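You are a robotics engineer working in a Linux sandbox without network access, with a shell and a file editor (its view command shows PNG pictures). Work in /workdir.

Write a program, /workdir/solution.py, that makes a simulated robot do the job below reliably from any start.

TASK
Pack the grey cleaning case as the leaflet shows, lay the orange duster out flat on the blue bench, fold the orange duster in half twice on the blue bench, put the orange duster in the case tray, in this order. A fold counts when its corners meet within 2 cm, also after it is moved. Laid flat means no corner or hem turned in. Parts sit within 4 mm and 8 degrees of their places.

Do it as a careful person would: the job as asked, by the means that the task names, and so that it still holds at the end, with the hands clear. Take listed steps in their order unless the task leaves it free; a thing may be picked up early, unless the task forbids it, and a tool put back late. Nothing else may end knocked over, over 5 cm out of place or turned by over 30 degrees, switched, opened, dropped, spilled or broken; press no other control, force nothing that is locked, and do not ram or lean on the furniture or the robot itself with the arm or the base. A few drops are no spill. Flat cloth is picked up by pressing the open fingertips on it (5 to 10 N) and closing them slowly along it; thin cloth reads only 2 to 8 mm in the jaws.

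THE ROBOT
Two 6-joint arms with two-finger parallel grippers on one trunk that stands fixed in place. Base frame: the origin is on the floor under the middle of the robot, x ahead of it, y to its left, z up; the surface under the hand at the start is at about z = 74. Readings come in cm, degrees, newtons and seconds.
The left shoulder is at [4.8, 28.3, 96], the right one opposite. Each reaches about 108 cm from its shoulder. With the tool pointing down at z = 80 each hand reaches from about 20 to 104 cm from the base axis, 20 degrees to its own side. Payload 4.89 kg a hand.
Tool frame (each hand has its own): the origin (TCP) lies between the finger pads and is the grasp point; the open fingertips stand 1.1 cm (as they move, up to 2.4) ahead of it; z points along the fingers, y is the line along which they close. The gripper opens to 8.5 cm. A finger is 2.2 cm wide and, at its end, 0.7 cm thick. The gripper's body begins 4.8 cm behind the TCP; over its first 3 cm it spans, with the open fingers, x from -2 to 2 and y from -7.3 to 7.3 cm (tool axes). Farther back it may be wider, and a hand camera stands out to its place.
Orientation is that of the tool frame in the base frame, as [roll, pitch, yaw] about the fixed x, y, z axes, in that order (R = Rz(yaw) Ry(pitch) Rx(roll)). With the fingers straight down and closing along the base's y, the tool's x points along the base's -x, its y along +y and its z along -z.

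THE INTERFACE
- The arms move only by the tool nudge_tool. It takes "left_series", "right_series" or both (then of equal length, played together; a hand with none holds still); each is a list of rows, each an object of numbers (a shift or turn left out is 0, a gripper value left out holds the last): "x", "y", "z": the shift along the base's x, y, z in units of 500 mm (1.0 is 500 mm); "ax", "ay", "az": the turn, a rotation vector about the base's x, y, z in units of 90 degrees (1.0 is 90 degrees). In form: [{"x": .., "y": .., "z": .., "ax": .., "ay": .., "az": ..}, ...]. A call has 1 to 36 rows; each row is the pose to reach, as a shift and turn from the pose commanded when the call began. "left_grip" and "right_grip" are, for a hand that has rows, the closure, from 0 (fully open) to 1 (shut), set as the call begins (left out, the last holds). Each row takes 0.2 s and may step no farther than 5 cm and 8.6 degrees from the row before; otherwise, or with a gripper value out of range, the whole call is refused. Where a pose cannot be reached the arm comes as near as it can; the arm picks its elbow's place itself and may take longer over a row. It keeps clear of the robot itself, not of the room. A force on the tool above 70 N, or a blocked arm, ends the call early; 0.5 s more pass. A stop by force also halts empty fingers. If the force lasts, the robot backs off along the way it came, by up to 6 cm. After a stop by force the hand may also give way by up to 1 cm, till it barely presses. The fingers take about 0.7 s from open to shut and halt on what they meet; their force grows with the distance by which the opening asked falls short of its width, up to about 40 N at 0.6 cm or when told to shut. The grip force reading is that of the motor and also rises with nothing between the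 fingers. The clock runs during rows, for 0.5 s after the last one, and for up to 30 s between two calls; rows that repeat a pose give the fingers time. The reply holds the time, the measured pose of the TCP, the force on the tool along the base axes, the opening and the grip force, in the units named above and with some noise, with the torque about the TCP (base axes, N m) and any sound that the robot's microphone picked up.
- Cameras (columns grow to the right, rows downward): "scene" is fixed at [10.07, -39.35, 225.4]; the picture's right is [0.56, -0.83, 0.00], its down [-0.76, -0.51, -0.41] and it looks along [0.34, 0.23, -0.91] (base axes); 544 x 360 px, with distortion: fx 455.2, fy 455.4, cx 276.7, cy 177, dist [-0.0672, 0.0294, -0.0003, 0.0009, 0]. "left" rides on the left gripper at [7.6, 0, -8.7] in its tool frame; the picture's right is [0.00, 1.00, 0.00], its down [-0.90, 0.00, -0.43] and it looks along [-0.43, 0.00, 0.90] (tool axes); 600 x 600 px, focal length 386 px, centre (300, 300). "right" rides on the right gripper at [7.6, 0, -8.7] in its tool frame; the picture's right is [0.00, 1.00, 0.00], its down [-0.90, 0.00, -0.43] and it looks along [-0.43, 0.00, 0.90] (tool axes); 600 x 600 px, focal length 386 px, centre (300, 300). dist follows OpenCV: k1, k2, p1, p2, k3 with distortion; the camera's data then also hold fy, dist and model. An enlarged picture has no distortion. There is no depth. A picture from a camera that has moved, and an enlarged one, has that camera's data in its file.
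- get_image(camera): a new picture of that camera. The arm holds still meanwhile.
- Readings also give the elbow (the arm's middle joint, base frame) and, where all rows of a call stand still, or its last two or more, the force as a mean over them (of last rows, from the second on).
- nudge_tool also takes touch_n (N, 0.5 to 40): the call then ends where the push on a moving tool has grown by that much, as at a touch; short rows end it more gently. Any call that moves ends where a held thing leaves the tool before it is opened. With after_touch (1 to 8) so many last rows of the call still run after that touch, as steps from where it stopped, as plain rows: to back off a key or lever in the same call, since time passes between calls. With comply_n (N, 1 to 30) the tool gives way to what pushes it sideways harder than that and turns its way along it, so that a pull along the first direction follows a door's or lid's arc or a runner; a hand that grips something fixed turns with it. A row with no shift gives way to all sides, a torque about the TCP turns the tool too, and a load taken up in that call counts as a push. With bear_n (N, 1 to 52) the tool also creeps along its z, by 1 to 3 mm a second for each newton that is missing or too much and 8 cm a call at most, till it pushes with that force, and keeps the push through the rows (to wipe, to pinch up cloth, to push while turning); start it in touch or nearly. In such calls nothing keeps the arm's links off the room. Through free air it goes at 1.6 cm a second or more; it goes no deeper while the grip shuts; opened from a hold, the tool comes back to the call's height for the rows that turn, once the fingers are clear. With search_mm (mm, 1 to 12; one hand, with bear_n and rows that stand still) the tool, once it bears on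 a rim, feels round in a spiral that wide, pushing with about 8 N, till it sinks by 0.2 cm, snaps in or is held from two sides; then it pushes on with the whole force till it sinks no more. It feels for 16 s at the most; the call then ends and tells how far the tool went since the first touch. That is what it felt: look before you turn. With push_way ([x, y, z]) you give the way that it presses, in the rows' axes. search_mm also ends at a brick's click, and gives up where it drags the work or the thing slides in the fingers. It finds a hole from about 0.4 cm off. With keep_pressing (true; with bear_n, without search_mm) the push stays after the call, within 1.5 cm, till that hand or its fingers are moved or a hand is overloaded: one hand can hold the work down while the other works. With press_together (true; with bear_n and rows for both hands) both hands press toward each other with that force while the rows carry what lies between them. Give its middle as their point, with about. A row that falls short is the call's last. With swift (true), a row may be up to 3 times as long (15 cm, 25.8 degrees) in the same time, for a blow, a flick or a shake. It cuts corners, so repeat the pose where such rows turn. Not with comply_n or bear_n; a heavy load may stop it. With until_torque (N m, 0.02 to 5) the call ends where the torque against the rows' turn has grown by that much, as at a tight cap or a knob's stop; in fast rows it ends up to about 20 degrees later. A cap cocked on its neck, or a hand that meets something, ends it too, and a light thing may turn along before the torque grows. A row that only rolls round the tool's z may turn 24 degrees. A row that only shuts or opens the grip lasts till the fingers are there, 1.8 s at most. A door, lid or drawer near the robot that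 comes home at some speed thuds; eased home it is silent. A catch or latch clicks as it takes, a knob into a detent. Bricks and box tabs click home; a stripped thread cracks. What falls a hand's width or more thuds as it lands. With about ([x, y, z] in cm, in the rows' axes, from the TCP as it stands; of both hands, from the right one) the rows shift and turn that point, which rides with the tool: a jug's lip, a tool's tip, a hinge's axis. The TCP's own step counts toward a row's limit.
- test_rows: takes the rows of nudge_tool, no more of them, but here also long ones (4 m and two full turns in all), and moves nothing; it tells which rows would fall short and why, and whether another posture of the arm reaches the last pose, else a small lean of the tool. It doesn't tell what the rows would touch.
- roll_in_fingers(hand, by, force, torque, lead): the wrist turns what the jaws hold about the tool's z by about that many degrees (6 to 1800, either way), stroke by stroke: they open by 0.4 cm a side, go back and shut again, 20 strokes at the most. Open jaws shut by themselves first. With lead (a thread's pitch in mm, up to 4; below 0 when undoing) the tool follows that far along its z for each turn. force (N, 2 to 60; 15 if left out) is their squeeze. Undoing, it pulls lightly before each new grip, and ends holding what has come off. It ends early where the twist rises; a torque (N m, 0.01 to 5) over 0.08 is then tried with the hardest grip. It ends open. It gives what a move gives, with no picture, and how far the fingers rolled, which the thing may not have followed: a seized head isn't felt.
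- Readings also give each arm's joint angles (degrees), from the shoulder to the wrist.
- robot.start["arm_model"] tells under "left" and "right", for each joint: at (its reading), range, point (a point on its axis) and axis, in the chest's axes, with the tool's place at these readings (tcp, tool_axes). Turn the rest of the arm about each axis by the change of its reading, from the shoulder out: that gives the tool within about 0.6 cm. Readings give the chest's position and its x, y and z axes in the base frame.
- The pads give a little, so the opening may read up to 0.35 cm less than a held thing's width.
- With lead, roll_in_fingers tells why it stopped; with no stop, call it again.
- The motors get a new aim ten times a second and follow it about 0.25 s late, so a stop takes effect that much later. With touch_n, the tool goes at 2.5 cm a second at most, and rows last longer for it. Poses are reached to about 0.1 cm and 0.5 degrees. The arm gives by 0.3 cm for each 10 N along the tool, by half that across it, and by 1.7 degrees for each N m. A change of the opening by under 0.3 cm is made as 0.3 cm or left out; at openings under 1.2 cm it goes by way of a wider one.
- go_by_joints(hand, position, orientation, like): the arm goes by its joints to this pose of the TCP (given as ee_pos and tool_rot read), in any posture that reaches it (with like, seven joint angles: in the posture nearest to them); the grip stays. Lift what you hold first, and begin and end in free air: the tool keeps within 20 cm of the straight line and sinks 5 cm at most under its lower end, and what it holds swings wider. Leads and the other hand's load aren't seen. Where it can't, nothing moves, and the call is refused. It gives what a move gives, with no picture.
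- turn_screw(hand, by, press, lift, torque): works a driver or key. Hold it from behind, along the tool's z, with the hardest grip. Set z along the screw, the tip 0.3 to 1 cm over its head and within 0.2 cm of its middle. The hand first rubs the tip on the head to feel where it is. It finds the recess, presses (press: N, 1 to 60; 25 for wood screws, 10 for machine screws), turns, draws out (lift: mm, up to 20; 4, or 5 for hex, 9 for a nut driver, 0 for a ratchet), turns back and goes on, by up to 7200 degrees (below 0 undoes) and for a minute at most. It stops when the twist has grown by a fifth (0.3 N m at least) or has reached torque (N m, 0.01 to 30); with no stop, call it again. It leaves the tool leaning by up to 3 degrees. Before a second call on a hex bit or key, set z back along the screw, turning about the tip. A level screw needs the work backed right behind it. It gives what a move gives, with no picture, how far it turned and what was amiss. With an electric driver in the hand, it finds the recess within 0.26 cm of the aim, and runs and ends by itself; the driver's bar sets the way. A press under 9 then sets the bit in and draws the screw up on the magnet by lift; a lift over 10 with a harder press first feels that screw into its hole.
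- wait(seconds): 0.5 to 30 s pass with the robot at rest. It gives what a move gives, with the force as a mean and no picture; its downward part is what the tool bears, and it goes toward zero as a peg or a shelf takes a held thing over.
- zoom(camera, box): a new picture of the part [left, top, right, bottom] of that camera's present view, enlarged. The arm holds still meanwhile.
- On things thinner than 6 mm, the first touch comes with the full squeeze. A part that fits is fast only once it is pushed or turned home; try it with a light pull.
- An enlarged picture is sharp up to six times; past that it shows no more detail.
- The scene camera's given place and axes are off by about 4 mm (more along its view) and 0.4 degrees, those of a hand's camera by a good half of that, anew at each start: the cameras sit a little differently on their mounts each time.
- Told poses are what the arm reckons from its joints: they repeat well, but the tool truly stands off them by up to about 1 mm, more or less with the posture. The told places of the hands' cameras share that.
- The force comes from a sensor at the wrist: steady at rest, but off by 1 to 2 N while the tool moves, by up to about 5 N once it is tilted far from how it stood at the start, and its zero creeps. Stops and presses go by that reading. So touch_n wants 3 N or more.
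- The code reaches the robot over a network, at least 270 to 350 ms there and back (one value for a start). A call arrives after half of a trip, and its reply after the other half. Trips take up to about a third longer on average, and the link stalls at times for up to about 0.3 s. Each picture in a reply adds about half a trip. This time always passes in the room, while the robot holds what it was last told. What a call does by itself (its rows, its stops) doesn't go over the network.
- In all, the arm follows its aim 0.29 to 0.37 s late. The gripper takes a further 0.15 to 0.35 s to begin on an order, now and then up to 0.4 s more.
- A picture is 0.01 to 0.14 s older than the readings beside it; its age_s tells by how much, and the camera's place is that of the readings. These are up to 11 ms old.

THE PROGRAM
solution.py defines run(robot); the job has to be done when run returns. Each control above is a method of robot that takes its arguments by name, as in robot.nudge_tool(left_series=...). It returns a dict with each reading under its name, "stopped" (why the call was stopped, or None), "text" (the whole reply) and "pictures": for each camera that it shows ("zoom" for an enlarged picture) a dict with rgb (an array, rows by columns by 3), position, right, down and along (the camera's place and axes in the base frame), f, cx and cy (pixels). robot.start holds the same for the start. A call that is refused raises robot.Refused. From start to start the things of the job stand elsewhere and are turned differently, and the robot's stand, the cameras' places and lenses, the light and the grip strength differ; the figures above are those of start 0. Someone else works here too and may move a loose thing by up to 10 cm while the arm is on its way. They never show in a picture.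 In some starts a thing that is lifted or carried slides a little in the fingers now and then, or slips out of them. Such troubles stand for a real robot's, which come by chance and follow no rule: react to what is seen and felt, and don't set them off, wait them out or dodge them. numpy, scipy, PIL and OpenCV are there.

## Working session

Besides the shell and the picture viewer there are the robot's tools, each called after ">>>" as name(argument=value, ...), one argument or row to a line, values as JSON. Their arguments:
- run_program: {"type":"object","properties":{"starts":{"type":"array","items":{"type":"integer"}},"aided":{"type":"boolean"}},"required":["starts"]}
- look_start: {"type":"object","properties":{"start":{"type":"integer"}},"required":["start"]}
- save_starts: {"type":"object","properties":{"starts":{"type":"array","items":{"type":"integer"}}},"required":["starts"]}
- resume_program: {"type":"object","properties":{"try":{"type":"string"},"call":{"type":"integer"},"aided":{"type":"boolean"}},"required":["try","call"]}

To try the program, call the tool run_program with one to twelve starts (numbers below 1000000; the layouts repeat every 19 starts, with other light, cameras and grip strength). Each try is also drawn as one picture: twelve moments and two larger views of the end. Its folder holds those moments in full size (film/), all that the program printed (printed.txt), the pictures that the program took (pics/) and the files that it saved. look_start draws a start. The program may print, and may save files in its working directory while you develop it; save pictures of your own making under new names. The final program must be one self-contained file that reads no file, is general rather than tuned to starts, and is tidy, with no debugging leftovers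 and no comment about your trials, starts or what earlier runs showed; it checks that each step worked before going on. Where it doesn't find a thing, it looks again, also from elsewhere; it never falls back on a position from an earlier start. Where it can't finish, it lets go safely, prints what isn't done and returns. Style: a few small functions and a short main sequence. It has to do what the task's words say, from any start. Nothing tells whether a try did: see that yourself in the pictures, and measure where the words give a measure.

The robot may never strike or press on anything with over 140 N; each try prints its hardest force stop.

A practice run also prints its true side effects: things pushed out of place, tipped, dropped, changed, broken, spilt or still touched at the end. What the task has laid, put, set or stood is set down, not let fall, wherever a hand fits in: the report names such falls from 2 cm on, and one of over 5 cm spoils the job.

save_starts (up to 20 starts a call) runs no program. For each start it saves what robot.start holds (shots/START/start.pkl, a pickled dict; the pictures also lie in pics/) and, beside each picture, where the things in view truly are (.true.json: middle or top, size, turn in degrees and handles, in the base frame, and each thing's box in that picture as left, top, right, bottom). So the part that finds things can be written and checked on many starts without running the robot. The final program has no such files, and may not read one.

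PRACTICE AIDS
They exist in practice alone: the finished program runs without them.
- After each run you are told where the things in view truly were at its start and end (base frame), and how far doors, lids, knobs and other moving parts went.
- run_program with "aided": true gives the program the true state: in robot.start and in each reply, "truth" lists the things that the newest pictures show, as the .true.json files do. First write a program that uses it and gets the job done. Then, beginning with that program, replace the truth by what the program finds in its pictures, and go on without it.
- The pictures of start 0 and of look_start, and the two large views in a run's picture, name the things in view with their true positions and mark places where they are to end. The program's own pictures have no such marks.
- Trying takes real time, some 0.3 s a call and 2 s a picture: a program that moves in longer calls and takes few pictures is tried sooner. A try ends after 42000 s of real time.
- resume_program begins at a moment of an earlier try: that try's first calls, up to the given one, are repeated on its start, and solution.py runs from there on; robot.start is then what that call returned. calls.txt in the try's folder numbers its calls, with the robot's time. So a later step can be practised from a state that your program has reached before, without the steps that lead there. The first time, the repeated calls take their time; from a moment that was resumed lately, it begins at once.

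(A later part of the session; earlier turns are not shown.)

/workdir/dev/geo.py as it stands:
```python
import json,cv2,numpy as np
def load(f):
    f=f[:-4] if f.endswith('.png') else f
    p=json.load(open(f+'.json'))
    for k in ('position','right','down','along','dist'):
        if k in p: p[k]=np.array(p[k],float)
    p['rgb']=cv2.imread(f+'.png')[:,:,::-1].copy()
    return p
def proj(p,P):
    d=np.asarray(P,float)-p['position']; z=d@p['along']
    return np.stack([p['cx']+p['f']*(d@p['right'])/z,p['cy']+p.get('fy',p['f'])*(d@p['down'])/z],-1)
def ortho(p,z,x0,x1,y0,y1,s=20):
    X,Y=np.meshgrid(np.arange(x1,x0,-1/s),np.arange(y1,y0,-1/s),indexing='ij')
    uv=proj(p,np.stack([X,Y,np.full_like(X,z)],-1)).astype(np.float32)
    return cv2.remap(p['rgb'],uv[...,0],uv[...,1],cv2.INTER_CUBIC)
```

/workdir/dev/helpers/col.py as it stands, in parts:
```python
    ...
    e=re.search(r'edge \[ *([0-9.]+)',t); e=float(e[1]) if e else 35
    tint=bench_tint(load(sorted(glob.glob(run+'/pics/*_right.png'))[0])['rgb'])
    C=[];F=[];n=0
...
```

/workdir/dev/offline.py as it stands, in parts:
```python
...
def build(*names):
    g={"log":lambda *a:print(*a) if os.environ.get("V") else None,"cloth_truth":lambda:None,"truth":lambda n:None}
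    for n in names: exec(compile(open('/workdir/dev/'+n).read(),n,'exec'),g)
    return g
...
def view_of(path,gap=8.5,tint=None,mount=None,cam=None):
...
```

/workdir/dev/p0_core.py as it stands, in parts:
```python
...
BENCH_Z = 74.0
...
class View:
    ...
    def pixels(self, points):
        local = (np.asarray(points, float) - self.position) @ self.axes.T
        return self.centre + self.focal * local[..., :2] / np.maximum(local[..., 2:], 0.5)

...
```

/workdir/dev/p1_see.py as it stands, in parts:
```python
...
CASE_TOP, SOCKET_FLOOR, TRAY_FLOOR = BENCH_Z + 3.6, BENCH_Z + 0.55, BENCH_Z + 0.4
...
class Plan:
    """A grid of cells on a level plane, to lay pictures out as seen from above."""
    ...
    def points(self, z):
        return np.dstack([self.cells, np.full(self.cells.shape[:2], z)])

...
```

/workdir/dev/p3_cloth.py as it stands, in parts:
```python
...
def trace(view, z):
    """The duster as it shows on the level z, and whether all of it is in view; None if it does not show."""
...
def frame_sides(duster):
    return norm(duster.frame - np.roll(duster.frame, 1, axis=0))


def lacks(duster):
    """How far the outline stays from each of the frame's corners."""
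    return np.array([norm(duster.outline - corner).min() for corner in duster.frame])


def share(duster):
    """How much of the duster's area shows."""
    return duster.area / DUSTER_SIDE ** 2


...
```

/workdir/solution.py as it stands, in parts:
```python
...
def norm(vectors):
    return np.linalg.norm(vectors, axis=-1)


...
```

>>> run_program(
  starts=[100,101,102,103,104,105,106,107,108,109,110,111],
  aided=false,
)

```text
start 100: the program ran to its end; ended at 788 s after 330 calls; force stops 0; side effects: none; picture: runs/082_start100/film.png
truly, at the start (base frame, cm): contact cleaner can middle [65.4, 51.2, 80.2], turned 158.0 degrees; swab tube middle [65.3, 19.1, 78.4], turned 90.0 degrees; polish jar middle [48.8, 25.1, 76.7], turned 86.0 degrees; dusting brush middle [54.9, 38.2, 74.8], turned -110.0 degrees; spirit bottle middle [63.1, 9.5, 78.1], turned -180.0 degrees; dial oil vial middle [65.3, 24.9, 77.9], turned -127.0 degrees; orange duster middle [72.8, 34.3, 76.2], its own corners [[67.3, 34.0, 74.1], [72.2, 23.7, 74.1], [67.5, 34.7, 78.0], [78.5, 45.2, 74.1]], 20% lying open; blue bench top [79.8, 1.5, 74.0], turned -90.0 degrees; case tray top [59.7, -29.0, 74.4], turned -90.0 degrees; grey cleaning case middle [63.3, -29.0, 75.8], turned -90.0 degrees
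truly, at the end (base frame, cm): contact cleaner can middle [73.6, -19.5, 80.8], turned 157.0 degrees; swab tube middle [73.6, -24.0, 79.0], turned 59.0 degrees; polish jar middle [73.5, -28.3, 77.4], turned 85.0 degrees; dusting brush middle [73.5, -32.4, 80.7], turned -90.0 degrees; spirit bottle middle [73.5, -35.9, 78.7], turned -179.0 degrees; dial oil vial middle [73.5, -39.6, 78.5], turned -156.0 degrees; orange duster middle [58.4, -26.9, 74.8], its own corners [[51.3, -20.2, 74.6], [51.5, -19.9, 74.7], [51.8, -20.2, 75.3], [51.2, -20.8, 74.5]], 26% lying open; blue bench top [79.8, 1.5, 74.0], turned -90.0 degrees; case tray top [59.7, -29.1, 74.4], turned -90.0 degrees; grey cleaning case middle [63.3, -29.1, 75.8], turned -90.0 degrees; leaflet middle [92.7, -29.9, 87.3], turned -95.0 degrees
Done: the case is packed and the folded duster lies in its tray.

start 101: the program ran to its end; ended at 1141 s after 456 calls; force stops 0; side effects: none; picture: runs/082_start101/film.png
truly, at the start (base frame, cm): contact cleaner can middle [70.4, 41.8, 80.2], turned 47.0 degrees; swab tube middle [66.6, 11.9, 78.4], turned 165.0 degrees; polish jar middle [56.5, 39.6, 76.7], turned -58.0 degrees; dusting brush middle [69.3, 27.7, 74.8], turned -85.0 degrees; spirit bottle middle [58.3, 20.2, 78.1], turned -130.0 degrees; dial oil vial middle [63.1, 1.7, 77.9], turned -122.0 degrees; orange duster middle [79.5, 34.2, 76.2], its own corners [[73.8, 33.9, 74.1], [78.8, 23.9, 74.1], [74.2, 30.8, 76.8], [86.4, 45.2, 74.1]], 23% lying open; case tray top [64.7, -34.0, 74.4], turned -90.0 degrees; grey cleaning case middle [68.3, -34.0, 75.8], turned -90.0 degrees; leaflet middle [99.9, -34.1, 87.3], turned -96.0 degrees
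truly, at the end (base frame, cm): contact cleaner can middle [78.6, -24.5, 80.8], turned -91.0 degrees; swab tube middle [78.6, -28.9, 79.0], turned 166.0 degrees; polish jar middle [78.6, -33.3, 77.4], turned -45.0 degrees; dusting brush middle [78.6, -37.3, 80.7], turned 90.0 degrees; spirit bottle middle [78.6, -40.8, 78.7], turned -130.0 degrees; dial oil vial middle [78.6, -44.5, 78.5], turned -122.0 degrees; orange duster middle [63.4, -32.2, 74.8], its own corners [[56.6, -25.0, 74.6], [56.6, -25.3, 74.5], [56.3, -25.5, 75.4], [56.5, -25.2, 75.3]], 26% lying open; blue bench top [84.8, -3.5, 74.0], turned -90.0 degrees; case tray top [64.7, -34.0, 74.4], turned -90.0 degrees; grey cleaning case middle [68.3, -34.0, 75.8], turned -90.0 degrees; leaflet middle [99.9, -34.1, 87.3], turned -96.0 degrees
After 44 s, the contact cleaner can did not get where it was carried; trying again.
After 198 s, the polish jar did not get where it was carried; trying again.
After 352 s, the dusting brush did not get where it was carried; trying again.
Done: the case is packed and the folded duster lies in its tray.

start 102: the program ran to its end; ended at 850 s after 354 calls; force stops 0; side effects: none; picture: runs/082_start102/film.png
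truly, at the start (base frame, cm): contact cleaner can middle [44.6, 37.1, 80.2], turned 149.0 degrees; swab tube middle [46.9, 2.7, 78.4], turned -166.0 degrees; polish jar middle [62.2, 43.2, 76.7], turned -166.0 degrees; dusting brush middle [54.9, 20.3, 74.8], turned -118.0 degrees; spirit bottle middle [54.6, 6.5, 78.1], turned 24.0 degrees; dial oil vial middle [46.7, 14.8, 77.9], turned -79.0 degrees; orange duster middle [64.7, 29.7, 75.8], its own corners [[59.8, 30.9, 74.1], [63.5, 21.6, 74.1], [65.0, 20.3, 76.6], [71.5, 43.4, 74.1]], 26% lying open; blue bench top [74.8, -3.5, 74.0], turned -90.0 degrees; case tray top [54.7, -34.0, 74.4], turned -90.0 degrees; grey cleaning case middle [58.3, -34.0, 75.8], turned -90.0 degrees; leaflet middle [88.5, -29.1, 87.3], turned -94.0 degrees
truly, at the end (base frame, cm): contact cleaner can middle [68.7, -24.4, 80.8], turned -91.0 degrees; swab tube middle [68.6, -29.0, 79.0], turned -150.0 degrees; polish jar middle [68.6, -33.3, 77.4], turned -136.0 degrees; dusting brush middle [68.7, -37.3, 80.7], turned -90.0 degrees; spirit bottle middle [68.6, -40.9, 78.7], turned 23.0 degrees; dial oil vial middle [68.6, -44.5, 78.5], turned -79.0 degrees; orange duster middle [53.6, -32.9, 74.8], its own corners [[47.3, -25.1, 74.8], [47.3, -25.7, 75.1], [47.5, -25.3, 74.5], [47.4, -25.3, 74.7]], 26% lying open; blue bench top [74.8, -3.5, 74.0], turned -90.0 degrees; case tray top [54.7, -34.0, 74.4], turned -90.0 degrees; grey cleaning case middle [58.3, -34.0, 75.8], turned -90.0 degrees; leaflet middle [88.5, -29.1, 87.3], turned -94.0 degrees
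Done: the case is packed and the folded duster lies in its tray.

start 103: the program ran to its end; ended at 2348 s after 901 calls; force stops 0; side effects: none; picture: runs/082_start103/film.png
truly, at the start (base frame, cm): contact cleaner can middle [57.0, 30.1, 80.2], turned 4.0 degrees; swab tube middle [57.6, 1.8, 78.4], turned -130.0 degrees; polish jar middle [56.9, 40.9, 76.7], turned 18.0 degrees; dusting brush middle [65.6, 30.0, 74.8], turned -78.0 degrees; spirit bottle middle [71.0, 39.5, 78.1], turned 9.0 degrees; dial oil vial middle [58.2, -4.0, 77.9], turned -83.0 degrees; orange duster middle [79.9, 22.9, 75.6], its own corners [[75.7, 23.4, 74.1], [78.6, 13.8, 74.1], [72.0, 23.4, 74.1], [89.0, 33.4, 74.1]], 23% lying open; blue bench top [84.8, -8.5, 74.0], turned -90.0 degrees; case tray top [64.7, -39.0, 74.4], turned -90.0 degrees; grey cleaning case middle [68.3, -39.0, 75.8], turned -90.0 degrees
truly, at the end (base frame, cm): contact cleaner can middle [78.7, -29.3, 80.8], turned 139.0 degrees; swab tube middle [78.6, -34.0, 79.0], turned -130.0 degrees; polish jar middle [78.6, -38.3, 77.4], turned 17.0 degrees; dusting brush middle [78.5, -42.3, 80.7], turned -90.0 degrees; spirit bottle middle [78.5, -45.9, 78.7], turned 10.0 degrees; dial oil vial middle [78.5, -49.6, 78.5], turned -83.0 degrees; orange duster middle [63.7, -36.8, 74.8], its own corners [[56.1, -30.6, 75.4], [56.4, -30.8, 74.5], [56.6, -30.1, 75.3], [56.3, -30.4, 75.4]], 26% lying open; blue bench top [84.8, -8.5, 74.0], turned -90.0 degrees; case tray top [64.7, -39.0, 74.4], turned -90.0 degrees; grey cleaning case middle [68.3, -39.0, 75.8], turned -90.0 degrees; leaflet middle [97.4, -34.2, 87.3], turned -89.0 degrees
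After 230 s, the dusting brush did not get where it was carried; trying again.
After 698 s, the duster's corners do not meet; trying again.
After 1113 s, the fingers did not pick up the duster; trying again.
After 1426 s, the duster's corners stand apart; trying again.
Done: the case is packed and the folded duster lies in its tray.

start 104: the program ran to its end; ended at 1158 s after 455 calls; force stops 0; side effects: none; picture: runs/082_start104/film.png
truly, at the start (base frame, cm): contact cleaner can middle [37.2, 42.9, 80.2], turned -151.0 degrees; swab tube middle [47.3, 30.1, 78.4], turned 97.0 degrees; polish jar middle [48.7, -7.9, 76.7], turned -124.0 degrees; dusting brush middle [36.9, 19.3, 74.8], turned -76.0 degrees; spirit bottle middle [40.2, 3.6, 78.1], turned 159.0 degrees; dial oil vial middle [36.3, -4.8, 77.9], turned -75.0 degrees; orange duster middle [63.4, 23.4, 75.8], its own corners [[58.1, 24.2, 74.1], [58.5, 13.0, 74.3], [62.9, 25.0, 76.2], [71.5, 34.2, 74.2]], 26% lying open; blue bench top [64.8, -8.5, 74.0], turned -90.0 degrees; case tray top [44.7, -39.0, 74.4], turned -90.0 degrees; leaflet middle [79.0, -42.1, 87.3], turned -78.0 degrees; grey cleaning case middle [48.3, -39.0, 75.8], turned -90.0 degrees
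truly, at the end (base frame, cm): contact cleaner can middle [58.5, -29.3, 80.8], turned -152.0 degrees; swab tube middle [58.5, -33.9, 79.0], turned 67.0 degrees; polish jar middle [58.6, -38.2, 77.4], turned -124.0 degrees; dusting brush middle [58.6, -42.2, 80.7], turned -90.0 degrees; spirit bottle middle [58.5, -45.8, 78.7], turned 159.0 degrees; dial oil vial middle [58.5, -49.4, 78.5], turned -76.0 degrees; orange duster middle [43.8, -37.5, 74.8], its own corners [[37.2, -29.8, 74.9], [37.8, -30.1, 74.7], [37.9, -30.1, 74.5], [36.9, -30.4, 75.6]], 27% lying open; blue bench top [64.8, -8.5, 74.0], turned -90.0 degrees; case tray top [44.7, -38.9, 74.4], turned -90.0 degrees; grey cleaning case middle [48.3, -38.9, 75.8], turned -90.0 degrees; leaflet middle [79.0, -42.1, 87.3], turned -78.0 degrees
After 816 s, the duster's corners do not meet; trying again.
Done: the case is packed and the folded duster lies in its tray.

start 105: the program ran to its end; ended at 929 s after 378 calls; force stops 0; side effects: none; picture: runs/082_start105/film.png
truly, at the start (base frame, cm): contact cleaner can middle [56.8, 49.0, 80.2], turned 7.0 degrees; swab tube middle [69.9, 5.6, 78.4], turned -34.0 degrees; polish jar middle [63.2, 19.3, 76.7], turned -94.0 degrees; dusting brush middle [61.7, 30.0, 74.8], turned -69.0 degrees; spirit bottle middle [49.0, 36.6, 78.1], turned 24.0 degrees; dial oil vial middle [62.4, 13.0, 77.9], turned -126.0 degrees; orange duster middle [75.5, 38.8, 75.8], its own corners [[70.4, 38.0, 74.1], [75.0, 27.7, 74.1], [69.8, 33.9, 75.5], [83.6, 49.5, 74.7]], 26% lying open; blue bench top [79.8, 1.5, 74.0], turned -90.0 degrees; case tray top [59.7, -29.0, 74.4], turned -90.0 degrees; grey cleaning case middle [63.3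, -29.0, 75.8], turned -90.0 degrees
truly, at the end (base frame, cm): contact cleaner can middle [73.5, -19.5, 80.8], turned 57.0 degrees; swab tube middle [73.6, -24.1, 79.0], turned -33.0 degrees; polish jar middle [73.6, -28.5, 77.4], turned -123.0 degrees; dusting brush middle [73.8, -32.5, 80.7], turned 91.0 degrees; spirit bottle middle [73.7, -36.1, 78.7], turned 160.0 degrees; dial oil vial middle [73.8, -39.7, 78.5], turned -124.0 degrees; orange duster middle [58.7, -27.7, 74.7], its own corners [[51.9, -21.3, 75.1], [52.3, -20.5, 74.5], [52.1, -20.4, 74.7], [51.8, -20.7, 74.8]], 27% lying open; blue bench top [79.8, 1.5, 74.0], turned -90.0 degrees; case tray top [59.7, -29.5, 74.4], turned -89.0 degrees; grey cleaning case middle [63.3, -29.4, 75.8], turned -89.0 degrees; leaflet middle [92.5, -30.9, 87.3], turned -100.0 degrees
After 46 s, the contact cleaner can did not get where it was carried; trying again.
After 105 s, the contact cleaner can did not get where it was carried; trying again.
After 306 s, the dusting brush did not get where it was carried; trying again.
Done: the case is packed and the folded duster lies in its tray.

start 106: the program ran to its end; ended at 880 s after 345 calls; force stops 0; side effects: none; picture: runs/082_start106/film.png
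truly, at the start (base frame, cm): contact cleaner can middle [53.3, 28.5, 80.2], turned 115.0 degrees; swab tube middle [57.6, -3.9, 78.4], turned -156.0 degrees; polish jar middle [53.9, 8.9, 76.7], turned 18.0 degrees; dusting brush middle [62.6, 19.9, 74.8], turned -67.0 degrees; spirit bottle middle [69.9, 38.0, 78.1], turned 137.0 degrees; dial oil vial middle [56.1, -8.8, 77.9], turned -98.0 degrees; orange duster middle [75.5, 21.9, 76.3], its own corners [[70.4, 20.7, 74.1], [76.4, 11.8, 74.1], [75.9, 14.3, 79.2], [80.3, 35.0, 74.1]], 22% lying open; blue bench top [79.8, -13.5, 74.0], turned -90.0 degrees; case tray top [59.7, -44.0, 74.4], turned -90.0 degrees; grey cleaning case middle [63.3, -44.0, 75.8], turned -90.0 degrees; leaflet middle [94.7, -38.6, 87.3], turned -78.0 degrees
truly, at the end (base frame, cm): contact cleaner can middle [73.7, -34.7, 80.8], turned 73.0 degrees; swab tube middle [73.5, -39.3, 79.0], turned -146.0 degrees; polish jar middle [73.5, -43.7, 77.4], turned 17.0 degrees; dusting brush middle [73.4, -47.7, 80.7], turned -91.0 degrees; spirit bottle middle [73.3, -51.3, 78.7], turned 145.0 degrees; dial oil vial middle [73.3, -55.0, 78.5], turned -99.0 degrees; orange duster middle [58.1, -42.6, 74.8], its own corners [[51.9, -34.8, 74.8], [51.9, -35.9, 75.0], [52.0, -35.0, 74.5], [51.9, -35.0, 74.7]], 26% lying open; blue bench top [79.8, -13.5, 74.0], turned -90.0 degrees; case tray top [59.6, -44.2, 74.4], turned -91.0 degrees; grey cleaning case middle [63.2, -44.2, 75.8], turned -91.0 degrees; leaflet middle [94.7, -38.6, 87.3], turned -78.0 degrees
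After 302 s, the spirit bottle did not get where it was carried; trying again.
Done: the case is packed and the folded duster lies in its tray.

start 107: the program ran to its end; ended at 939 s after 370 calls; force stops 0; side effects: none; picture: runs/082_start107/film.png
truly, at the start (base frame, cm): contact cleaner can middle [47.6, 28.6, 80.2], turned -111.0 degrees; swab tube middle [51.7, -6.5, 78.4], turned -96.0 degrees; polish jar middle [45.8, 35.6, 76.7], turned -15.0 degrees; dusting brush middle [54.3, 17.8, 74.8], turned -72.0 degrees; spirit bottle middle [45.6, 21.8, 78.1], turned -71.0 degrees; dial oil vial middle [47.2, -2.9, 77.9], turned -64.0 degrees; orange duster middle [66.0, 17.6, 76.0], its own corners [[61.3, 14.5, 74.1], [70.3, 9.8, 74.1], [62.1, 13.2, 79.9], [66.9, 32.0, 74.2]], 22% lying open; blue bench top [74.8, -8.5, 74.0], turned -90.0 degrees; case tray top [54.7, -39.0, 74.4], turned -90.0 degrees; grey cleaning case middle [58.3, -39.0, 75.8], turned -90.0 degrees; leaflet middle [94.5, -43.1, 87.3], turned -93.0 degrees
truly, at the end (base frame, cm): contact cleaner can middle [68.3, -29.0, 80.8], turned -125.0 degrees; swab tube middle [68.3, -33.6, 79.0], turned -111.0 degrees; polish jar middle [68.3, -38.0, 77.4], turned 106.0 degrees; dusting brush middle [68.4, -41.9, 80.7], turned -89.0 degrees; spirit bottle middle [68.5, -45.6, 78.7], turned -70.0 degrees; dial oil vial middle [68.5, -49.3, 78.5], turned -64.0 degrees; orange duster middle [53.9, -37.2, 74.8], its own corners [[46.9, -29.9, 74.6], [47.4, -30.6, 74.5], [47.1, -30.3, 75.4], [47.2, -30.2, 75.3]], 27% lying open; blue bench top [74.8, -8.5, 74.0], turned -90.0 degrees; case tray top [54.4, -38.8, 74.4], turned -89.0 degrees; grey cleaning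 case middle [58.0, -38.8, 75.8], turned -89.0 degrees
Done: the case is packed and the folded duster lies in its tray.

start 108: the program ran to its end; ended at 829 s after 334 calls; force stops 0; side effects: none; picture: runs/082_start108/film.png
truly, at the start (base frame, cm): contact cleaner can middle [58.9, 35.0, 80.2], turned 18.0 degrees; swab tube middle [56.2, 27.0, 78.4], turned 159.0 degrees; polish jar middle [45.7, 19.7, 76.7], turned -148.0 degrees; dusting brush middle [51.7, 16.1, 74.8], turned -84.0 degrees; spirit bottle middle [56.1, -7.3, 78.1], turned 91.0 degrees; dial oil vial middle [57.7, 18.1, 77.9], turned -113.0 degrees; orange duster middle [73.0, 18.7, 75.9], its own corners [[67.6, 18.4, 74.1], [73.0, 9.3, 74.1], [84.5, 14.0, 74.1], [77.0, 29.7, 74.1]], 29% lying open; blue bench top [74.8, -8.5, 74.0], turned -90.0 degrees; case tray top [54.7, -39.0, 74.4], turned -90.0 degrees; grey cleaning case middle [58.3, -39.0, 75.8], turned -90.0 degrees; leaflet middle [92.5, -40.6, 87.3], turned -78.0 degrees
truly, at the end (base frame, cm): contact cleaner can middle [68.6, -29.3, 80.8], turned -12.0 degrees; swab tube middle [68.6, -33.9, 79.0], turned -81.0 degrees; polish jar middle [68.6, -38.3, 77.4], turned -73.0 degrees; dusting brush middle [68.5, -42.3, 80.7], turned -90.0 degrees; spirit bottle middle [68.7, -45.9, 78.7], turned 91.0 degrees; dial oil vial middle [68.6, -49.5, 78.5], turned -113.0 degrees; orange duster middle [54.0, -37.0, 74.8], its own corners [[47.1, -30.1, 74.9], [47.0, -30.6, 75.4], [46.9, -30.1, 74.5], [46.8, -30.1, 74.8]], 25% lying open; blue bench top [74.8, -8.5, 74.0], turned -90.0 degrees; case tray top [54.7, -39.0, 74.4], turned -90.0 degrees; grey cleaning case middle [58.3, -39.0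, 75.8], turned -90.0 degrees; leaflet middle [92.5, -40.6, 87.3], turned -78.0 degrees
Done: the case is packed and the folded duster lies in its tray.

start 109: the program ran to its end; ended at 938 s after 394 calls; force stops 0; side effects: none; picture: runs/082_start109/film.png
truly, at the start (base frame, cm): contact cleaner can middle [49.3, 48.2, 80.2], turned -158.0 degrees; swab tube middle [67.3, 49.8, 78.4], turned -167.0 degrees; polish jar middle [62.4, 11.7, 76.7], turned -97.0 degrees; dusting brush middle [52.0, 28.0, 74.8], turned -68.0 degrees; spirit bottle middle [52.0, 39.6, 78.1], turned 96.0 degrees; dial oil vial middle [50.6, 10.1, 77.9], turned -62.0 degrees; orange duster middle [72.6, 30.1, 76.0], its own corners [[68.3, 30.0, 74.1], [73.7, 21.3, 74.1], [67.2, 27.1, 75.9], [76.0, 45.6, 74.7]], 21% lying open; blue bench top [79.8, 1.5, 74.0], turned -90.0 degrees; case tray top [59.7, -29.0, 74.4], turned -90.0 degrees; grey cleaning case middle [63.3, -29.0, 75.8], turned -90.0 degrees
truly, at the end (base frame, cm): contact cleaner can middle [73.6, -19.3, 80.8], turned -127.0 degrees; swab tube middle [73.6, -24.0, 79.0], turned -166.0 degrees; polish jar middle [73.6, -28.3, 77.4], turned -102.0 degrees; dusting brush middle [73.5, -32.3, 80.7], turned -90.0 degrees; spirit bottle middle [73.5, -35.9, 78.7], turned 97.0 degrees; dial oil vial middle [73.6, -39.5, 78.5], turned -62.0 degrees; orange duster middle [58.3, -27.3, 74.8], its own corners [[52.0, -20.1, 75.4], [52.0, -20.2, 74.9], [51.7, -19.7, 74.7], [51.8, -19.9, 74.5]], 27% lying open; blue bench top [79.8, 1.5, 74.0], turned -90.0 degrees; case tray top [59.7, -29.0, 74.4], turned -90.0 degrees; grey cleaning case middle [63.3, -29.0, 75.8], turned -90.0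 degrees
After 202 s, the right hand missed the polish jar; trying again.
Done: the case is packed and the folded duster lies in its tray.

start 110: the program ran to its end; ended at 1144 s after 462 calls; force stops 0; side effects: none; picture: runs/082_start110/film.png
truly, at the start (base frame, cm): contact cleaner can middle [67.4, -4.0, 80.2], turned 37.0 degrees; swab tube middle [68.7, 8.8, 78.4], turned 114.0 degrees; polish jar middle [58.1, 38.5, 76.7], turned 47.0 degrees; dusting brush middle [56.8, 18.7, 74.8], turned -98.0 degrees; spirit bottle middle [69.2, 31.4, 78.1], turned -158.0 degrees; dial oil vial middle [67.0, 13.5, 77.9], turned -61.0 degrees; orange duster middle [81.1, 23.1, 75.9], its own corners [[77.1, 23.9, 74.1], [84.1, 16.5, 74.1], [77.0, 20.4, 79.8], [84.5, 35.8, 74.5]], 23% lying open; blue bench top [84.8, -8.5, 74.0], turned -90.0 degrees; case tray top [64.7, -39.0, 74.4], turned -90.0 degrees; grey cleaning case middle [68.3, -39.0, 75.8], turned -90.0 degrees
truly, at the end (base frame, cm): contact cleaner can middle [78.7, -29.4, 80.8], turned 36.0 degrees; swab tube middle [78.6, -33.9, 79.0], turned 114.0 degrees; polish jar middle [78.7, -38.4, 77.4], turned 46.0 degrees; dusting brush middle [78.7, -42.3, 80.7], turned -90.0 degrees; spirit bottle middle [78.7, -45.9, 78.7], turned -158.0 degrees; dial oil vial middle [78.7, -49.5, 78.5], turned -60.0 degrees; orange duster middle [63.5, -36.7, 74.8], its own corners [[56.3, -29.8, 74.8], [56.5, -30.5, 74.7], [56.2, -30.3, 75.3], [56.2, -30.3, 74.9]], 27% lying open; blue bench top [84.8, -8.5, 74.0], turned -90.0 degrees; case tray top [64.7, -39.0, 74.4], turned -90.0 degrees; grey cleaning case middle [68.3, -39.0, 75.8], turned -90.0 degrees
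After 686 s, the duster's corners stand apart; trying again.
Done: the case is packed and the folded duster lies in its tray.

start 111: the program ran to its end; ended at 1313 s after 514 calls; force stops 0; side effects: none; picture: runs/082_start111/film.png
truly, at the start (base frame, cm): contact cleaner can middle [47.0, 17.6, 80.2], turned -126.0 degrees; swab tube middle [42.4, 31.3, 78.4], turned -38.0 degrees; polish jar middle [47.7, 49.7, 76.7], turned 61.0 degrees; dusting brush middle [37.3, 23.2, 74.8], turned -93.0 degrees; spirit bottle middle [54.5, 20.9, 78.1], turned -146.0 degrees; dial oil vial middle [48.5, 11.4, 77.9], turned -106.0 degrees; orange duster middle [64.5, 37.4, 76.0], its own corners [[60.5, 36.3, 74.1], [66.4, 30.5, 74.1], [59.4, 32.9, 77.5], [70.7, 48.1, 74.1]], 21% lying open; blue bench top [69.8, 1.5, 74.0], turned -90.0 degrees; case tray top [49.7, -29.0, 74.4], turned -90.0 degrees; grey cleaning case middle [53.3, -29.0, 75.8], turned -90.0 degrees; leaflet middle [82.8, -28.5, 87.3], turned -92.0 degrees
truly, at the end (base frame, cm): contact cleaner can middle [63.6, -19.4, 80.8], turned -96.0 degrees; swab tube middle [63.5, -24.0, 79.0], turned 35.0 degrees; polish jar middle [63.6, -28.3, 77.4], turned 61.0 degrees; dusting brush middle [63.5, -32.4, 80.7], turned -90.0 degrees; spirit bottle middle [63.5, -35.9, 78.7], turned -146.0 degrees; dial oil vial middle [63.5, -39.6, 78.5], turned -105.0 degrees; orange duster middle [49.0, -27.1, 74.8], its own corners [[42.3, -20.0, 74.6], [42.1, -20.3, 75.5], [42.5, -19.8, 75.4], [42.3, -19.9, 75.1]], 25% lying open; blue bench top [69.8, 1.5, 74.0], turned -90.0 degrees; case tray top [49.7, -29.0, 74.4], turned -90.0 degrees; grey cleaning case middle [53.3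, -29.0, 75.8], turned -90.0 degrees; leaflet middle [82.8, -28.5, 87.3], turned -92.0 degrees
After 838 s, the duster's corners stand apart; trying again.
Done: the case is packed and the folded duster lies in its tray.
```

```bash
cd /workdir; cmp solution.py dev/final_c16a.txt && echo same; ls runs/082_start100 runs/082_start100/film; cat > /tmp/judge.py <<'E'
import numpy as np, itertools
S={
100:([[73.6,-19.5,80.8],[73.6,-24.0,79.0],[73.5,-28.3,77.4],[73.5,-32.4,80.7],[73.5,-35.9,78.7],[73.5,-39.6,78.5]],-90,[63.3,-29.1,-90],[[51.3,-20.2,74.6],[51.5,-19.9,74.7],[51.8,-20.2,75.3],[51.2,-20.8,74.5]]),
101:([[78.6,-24.5,80.8],[78.6,-28.9,79.0],[78.6,-33.3,77.4],[78.6,-37.3,80.7],[78.6,-40.8,78.7],[78.6,-44.5,78.5]],90,[68.3,-34.0,-90],[[56.6,-25.0,74.6],[56.6,-25.3,74.5],[56.3,-25.5,75.4],[56.5,-25.2,75.3]]),
102:([[68.7,-24.4,80.8],[68.6,-29.0,79.0],[68.6,-33.3,77.4],[68.7,-37.3,80.7],[68.6,-40.9,78.7],[68.6,-44.5,78.5]],-90,[58.3,-34.0,-90],[[47.3,-25.1,74.8],[47.3,-25.7,75.1],[47.5,-25.3,74.5],[47.4,-25.3,74.7]]),
103:([[78.7,-29.3,80.8],[78.6,-34.0,79.0],[78.6,-38.3,77.4],[78.5,-42.3,80.7],[78.5,-45.9,78.7],[78.5,-49.6,78.5]],-90,[68.3,-39.0,-90],[[56.1,-30.6,75.4],[56.4,-30.8,74.5],[56.6,-30.1,75.3],[56.3,-30.4,75.4]]),
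104:([[58.5,-29.3,80.8],[58.5,-33.9,79.0],[58.6,-38.2,77.4],[58.6,-42.2,80.7],[58.5,-45.8,78.7],[58.5,-49.4,78.5]],-90,[48.3,-38.9,-90],[[37.2,-29.8,74.9],[37.8,-30.1,74.7],[37.9,-30.1,74.5],[36.9,-30.4,75.6]]),
105:([[73.5,-19.5,80.8],[73.6,-24.1,79.0],[73.6,-28.5,77.4],[73.8,-32.5,80.7],[73.7,-36.1,78.7],[73.8,-39.7,78.5]],91,[63.3,-29.4,-89],[[51.9,-21.3,75.1],[52.3,-20.5,74.5],[52.1,-20.4,74.7],[51.8,-20.7,74.8]]),
106:([[73.7,-34.7,80.8],[73.5,-39.3,79.0],[73.5,-43.7,77.4],[73.4,-47.7,80.7],[73.3,-51.3,78.7],[73.3,-55.0,78.5]],-91,[63.2,-44.2,-91],[[51.9,-34.8,74.8],[51.9,-35.9,75.0],[52.0,-35.0,74.5],[51.9,-35.0,74.7]]),
107:([[68.3,-29.0,80.8],[68.3,-33.6,79.0],[68.3,-38.0,77.4],[68.4,-41.9,80.7],[68.5,-45.6,78.7],[68.5,-49.3,78.5]],-89,[58.0,-38.8,-89],[[46.9,-29.9,74.6],[47.4,-30.6,74.5],[47.1,-30.3,75.4],[47.2,-30.2,75.3]]),
108:([[68.6,-29.3,80.8],[68.6,-33.9,79.0],[68.6,-38.3,77.4],[68.5,-42.3,80.7],[68.7,-45.9,78.7],[68.6,-49.5,78.5]],-90,[58.3,-39.0,-90],[[47.1,-30.1,74.9],[47.0,-30.6,75.4],[46.9,-30.1,74.5],[46.8,-30.1,74.8]]),
109:([[73.6,-19.3,80.8],[73.6,-24.0,79.0],[73.6,-28.3,77.4],[73.5,-32.3,80.7],[73.5,-35.9,78.7],[73.6,-39.5,78.5]],-90,[63.3,-29.0,-90],[[52.0,-20.1,75.4],[52.0,-20.2,74.9],[51.7,-19.7,74.7],[51.8,-19.9,74.5]]),
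110:([[78.7,-29.4,80.8],[78.6,-33.9,79.0],[78.7,-38.4,77.4],[78.7,-42.3,80.7],[78.7,-45.9,78.7],[78.7,-49.5,78.5]],-90,[68.3,-39.0,-90],[[56.3,-29.8,74.8],[56.5,-30.5,74.7],[56.2,-30.3,75.3],[56.2,-30.3,74.9]]),
111:([[63.6,-19.4,80.8],[63.5,-24.0,79.0],[63.6,-28.3,77.4],[63.5,-32.4,80.7],[63.5,-35.9,78.7],[63.5,-39.6,78.5]],-90,[53.3,-29.0,-90],[[42.3,-20.0,74.6],[42.1,-20.3,75.5],[42.5,-19.8,75.4],[42.3,-19.9,75.1]]),
}
sock=np.array([[10.3,y] for y in (9.65,5.05,0.7,-3.3,-6.9,-10.6)]); zs=74.55+np.array([12.45,8.8,5.5,12.2,8.2,7.8])/2
def judge(S):
  for k,(P,b,c,C) in S.items():
    P=np.array(P);C=np.array(C);a=np.radians(c[2]+90);R=np.array([[np.cos(a),-np.sin(a)],[np.sin(a),np.cos(a)]])
    e=np.linalg.norm(np.c_[P[:,:2]-(sock@R.T+c[:2]),P[:,2]-zs],axis=1)
    print(k,'worst part off %.1f mm'%(10*e.max()),'brush turn',(b-c[2]+90)%180-90,'corners apart %.2f cm'%max(np.linalg.norm(p-q) for p,q in itertools.combinations(C,2)))
if __name__=='__main__': judge(S)
E
python3 /tmp/judge.py
```

```text
same
runs/082_start100:
calls.txt
film
film.png
pics
printed.txt
solution.py

runs/082_start100/film:
00_0s.png
01_32s.png
02_72s.png
03_96s.png
04_139s.png
05_177s.png
06_247s.png
07_310s.png
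08_438s.png
09_546s.png
10_722s.png
11_788s.png
100 worst part off 1.7 mm brush turn 0 corners apart 1.17 cm
101 worst part off 1.5 mm brush turn 0 corners apart 0.99 cm
102 worst part off 1.1 mm brush turn 0 corners apart 0.75 cm
103 worst part off 1.1 mm brush turn 0 corners apart 1.08 cm
104 worst part off 1.5 mm brush turn 0 corners apart 1.52 cm
105 worst part off 1.5 mm brush turn 0 corners apart 1.08 cm
106 worst part off 1.0 mm brush turn 0 corners apart 1.12 cm
107 worst part off 1.7 mm brush turn 0 corners apart 0.99 cm
108 worst part off 1.1 mm brush turn 0 corners apart 1.03 cm
109 worst part off 1.1 mm brush turn 0 corners apart 0.94 cm
110 worst part off 1.7 mm brush turn 0 corners apart 0.73 cm
111 worst part off 1.5 mm brush turn 0 corners apart 0.97 cm
```

View /workdir/runs/082_start105/film.png

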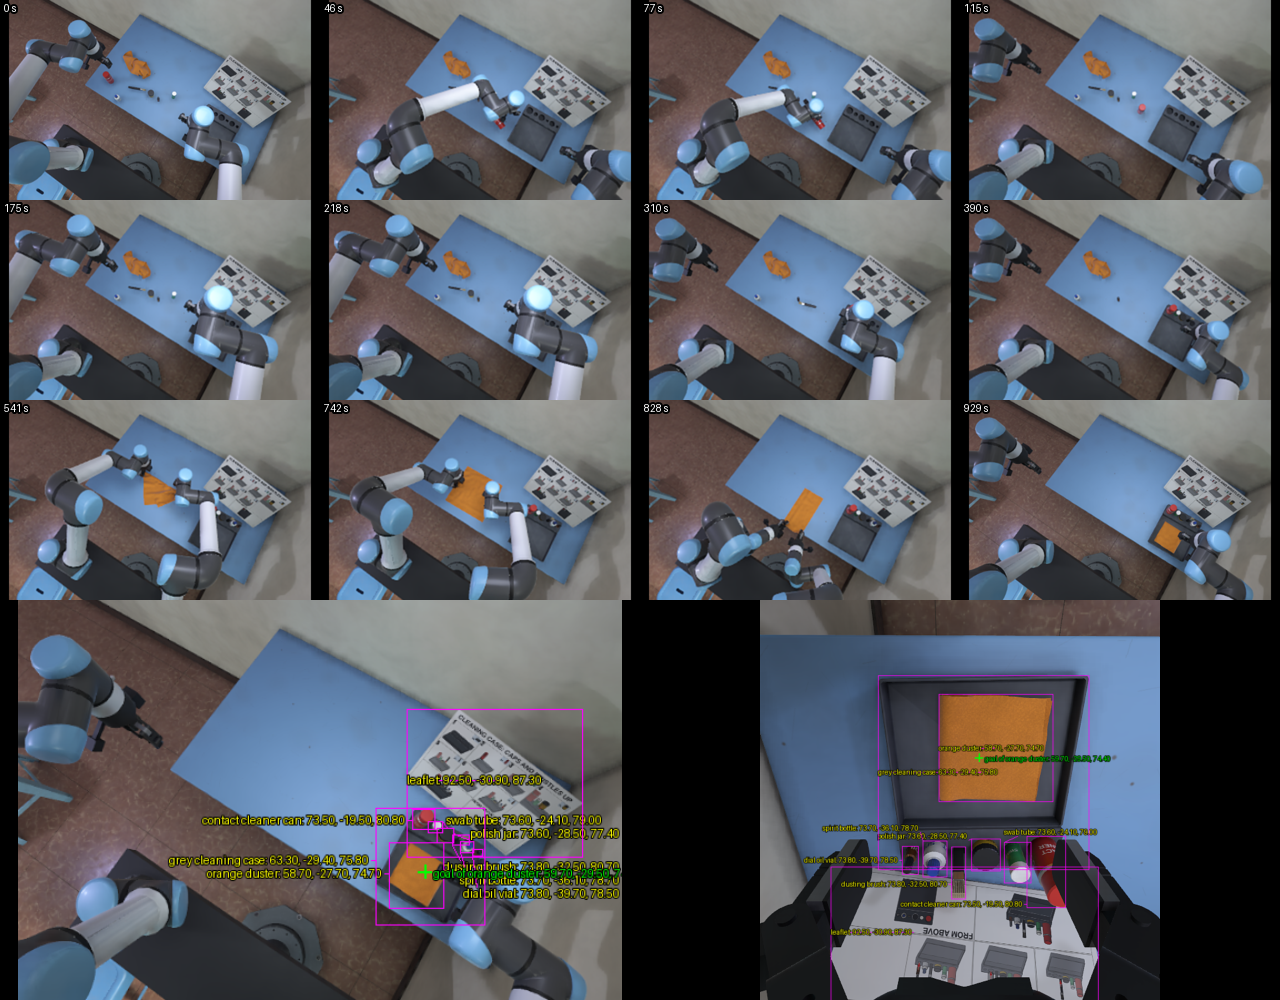

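```bash
cd /tmp; ls /workdir/runs/082_start100/pics | tail -12; cat > flat.py <<'E'
import sys,os,glob; sys.path[:0]=['/tmp','/workdir/dev']; os.chdir('/workdir/dev')
from offline import *
tag=sys.argv[1]; flats=[]; ends=[]
def top(v,c,half,z,n=400):
    p=Plan(c[:2]-half,c[:2]+half,2*half/n); pts=p.points(z)[:n,:n][::-1,::-1]
    px=v.pixels(pts).astype(np.float32); return cv2.remap(v.picture['rgb'][...,::-1].copy(),px[...,0],px[...,1],cv2.INTER_LINEAR)
for d in sorted(glob.glob(f'/workdir/runs/{tag}_start*')):
    P=sorted(glob.glob(d+'/pics/*_right.png')+glob.glob(d+'/pics/*_left.png'),key=lambda p:int(os.path.basename(p).split('_')[0]))
    for k,p in enumerate(P[::-1]):
        v=view_of(p[:-4]); du,whole=trace(v,BENCH_Z+0.2+0.4*(k==0))
        if k==0:
            im=top(v,du.centre+[3,-1.5,0],19,TRAY_FLOOR); cv2.putText(im,d[-3:],(5,22),0,0.7,(255,255,255),2); ends.append(im)
        if du and whole and share(du)>0.9:
            print(d[-3:],os.path.basename(p),'share %.3f'%share(du),frame_sides(du)[:2].round(1),lacks(du).round(1))
            im=top(v,du.centre,17.5,BENCH_Z+0.2); cv2.putText(im,d[-3:],(5,22),0,0.7,(255,255,255),2); flats.append(im); break
for name,ims in (('flat',flats),('ends',ends)):
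    ims+= [ims[0]*0]*(-len(ims)%4)
    cv2.imwrite(f'/workdir/view/{name}_{tag}.png',np.vstack([np.hstack(ims[i:i+4]) for i in range(0,len(ims),4)]))
E
python3 flat.py 082
```

```text
343_zoom.json
343_zoom.png
345_zoom.json
345_zoom.png
354_right.json
354_right.png
361_right.json
361_right.png
363_right.json
363_right.png
379_right.json
379_right.png
100 296_left.png share 1.002 [29.2 29.8] [0.3 0.4 0.7 0.7]
101 435_left.png share 1.003 [29.5 29.4] [0.3 0.7 0.3 0.6]
102 330_right.png share 0.980 [29.5 28.8] [0.4 0.3 0.3 0.5]
103 899_left.png share 0.966 [29.3 28.6] [0.8 0.2 0.4 0.2]
104 442_right.png share 0.978 [29.3 29. ] [0.5 0.9 0.5 0.4]
105 354_left.png share 1.001 [29.6 29.3] [0.2 0.4 0.2 1.2]
106 322_right.png share 1.004 [29.7 29.3] [0.4 0.5 0.2 0.9]
107 346_right.png share 1.002 [29.7 29.3] [1.2 0.1 0.7 0.3]
108 308_right.png share 0.981 [29.3 29. ] [0.5 0.7 0.5 0.5]
109 376_left.png share 0.999 [29.3 29.5] [0.2 0.7 0.3 0.4]
110 444_left.png share 0.990 [29.1 29.5] [0.1 0.8 0.3 1.1]
111 501_right.png share 1.000 [29.6 29.3] [0.6 0.5 0.4 0.5]
```

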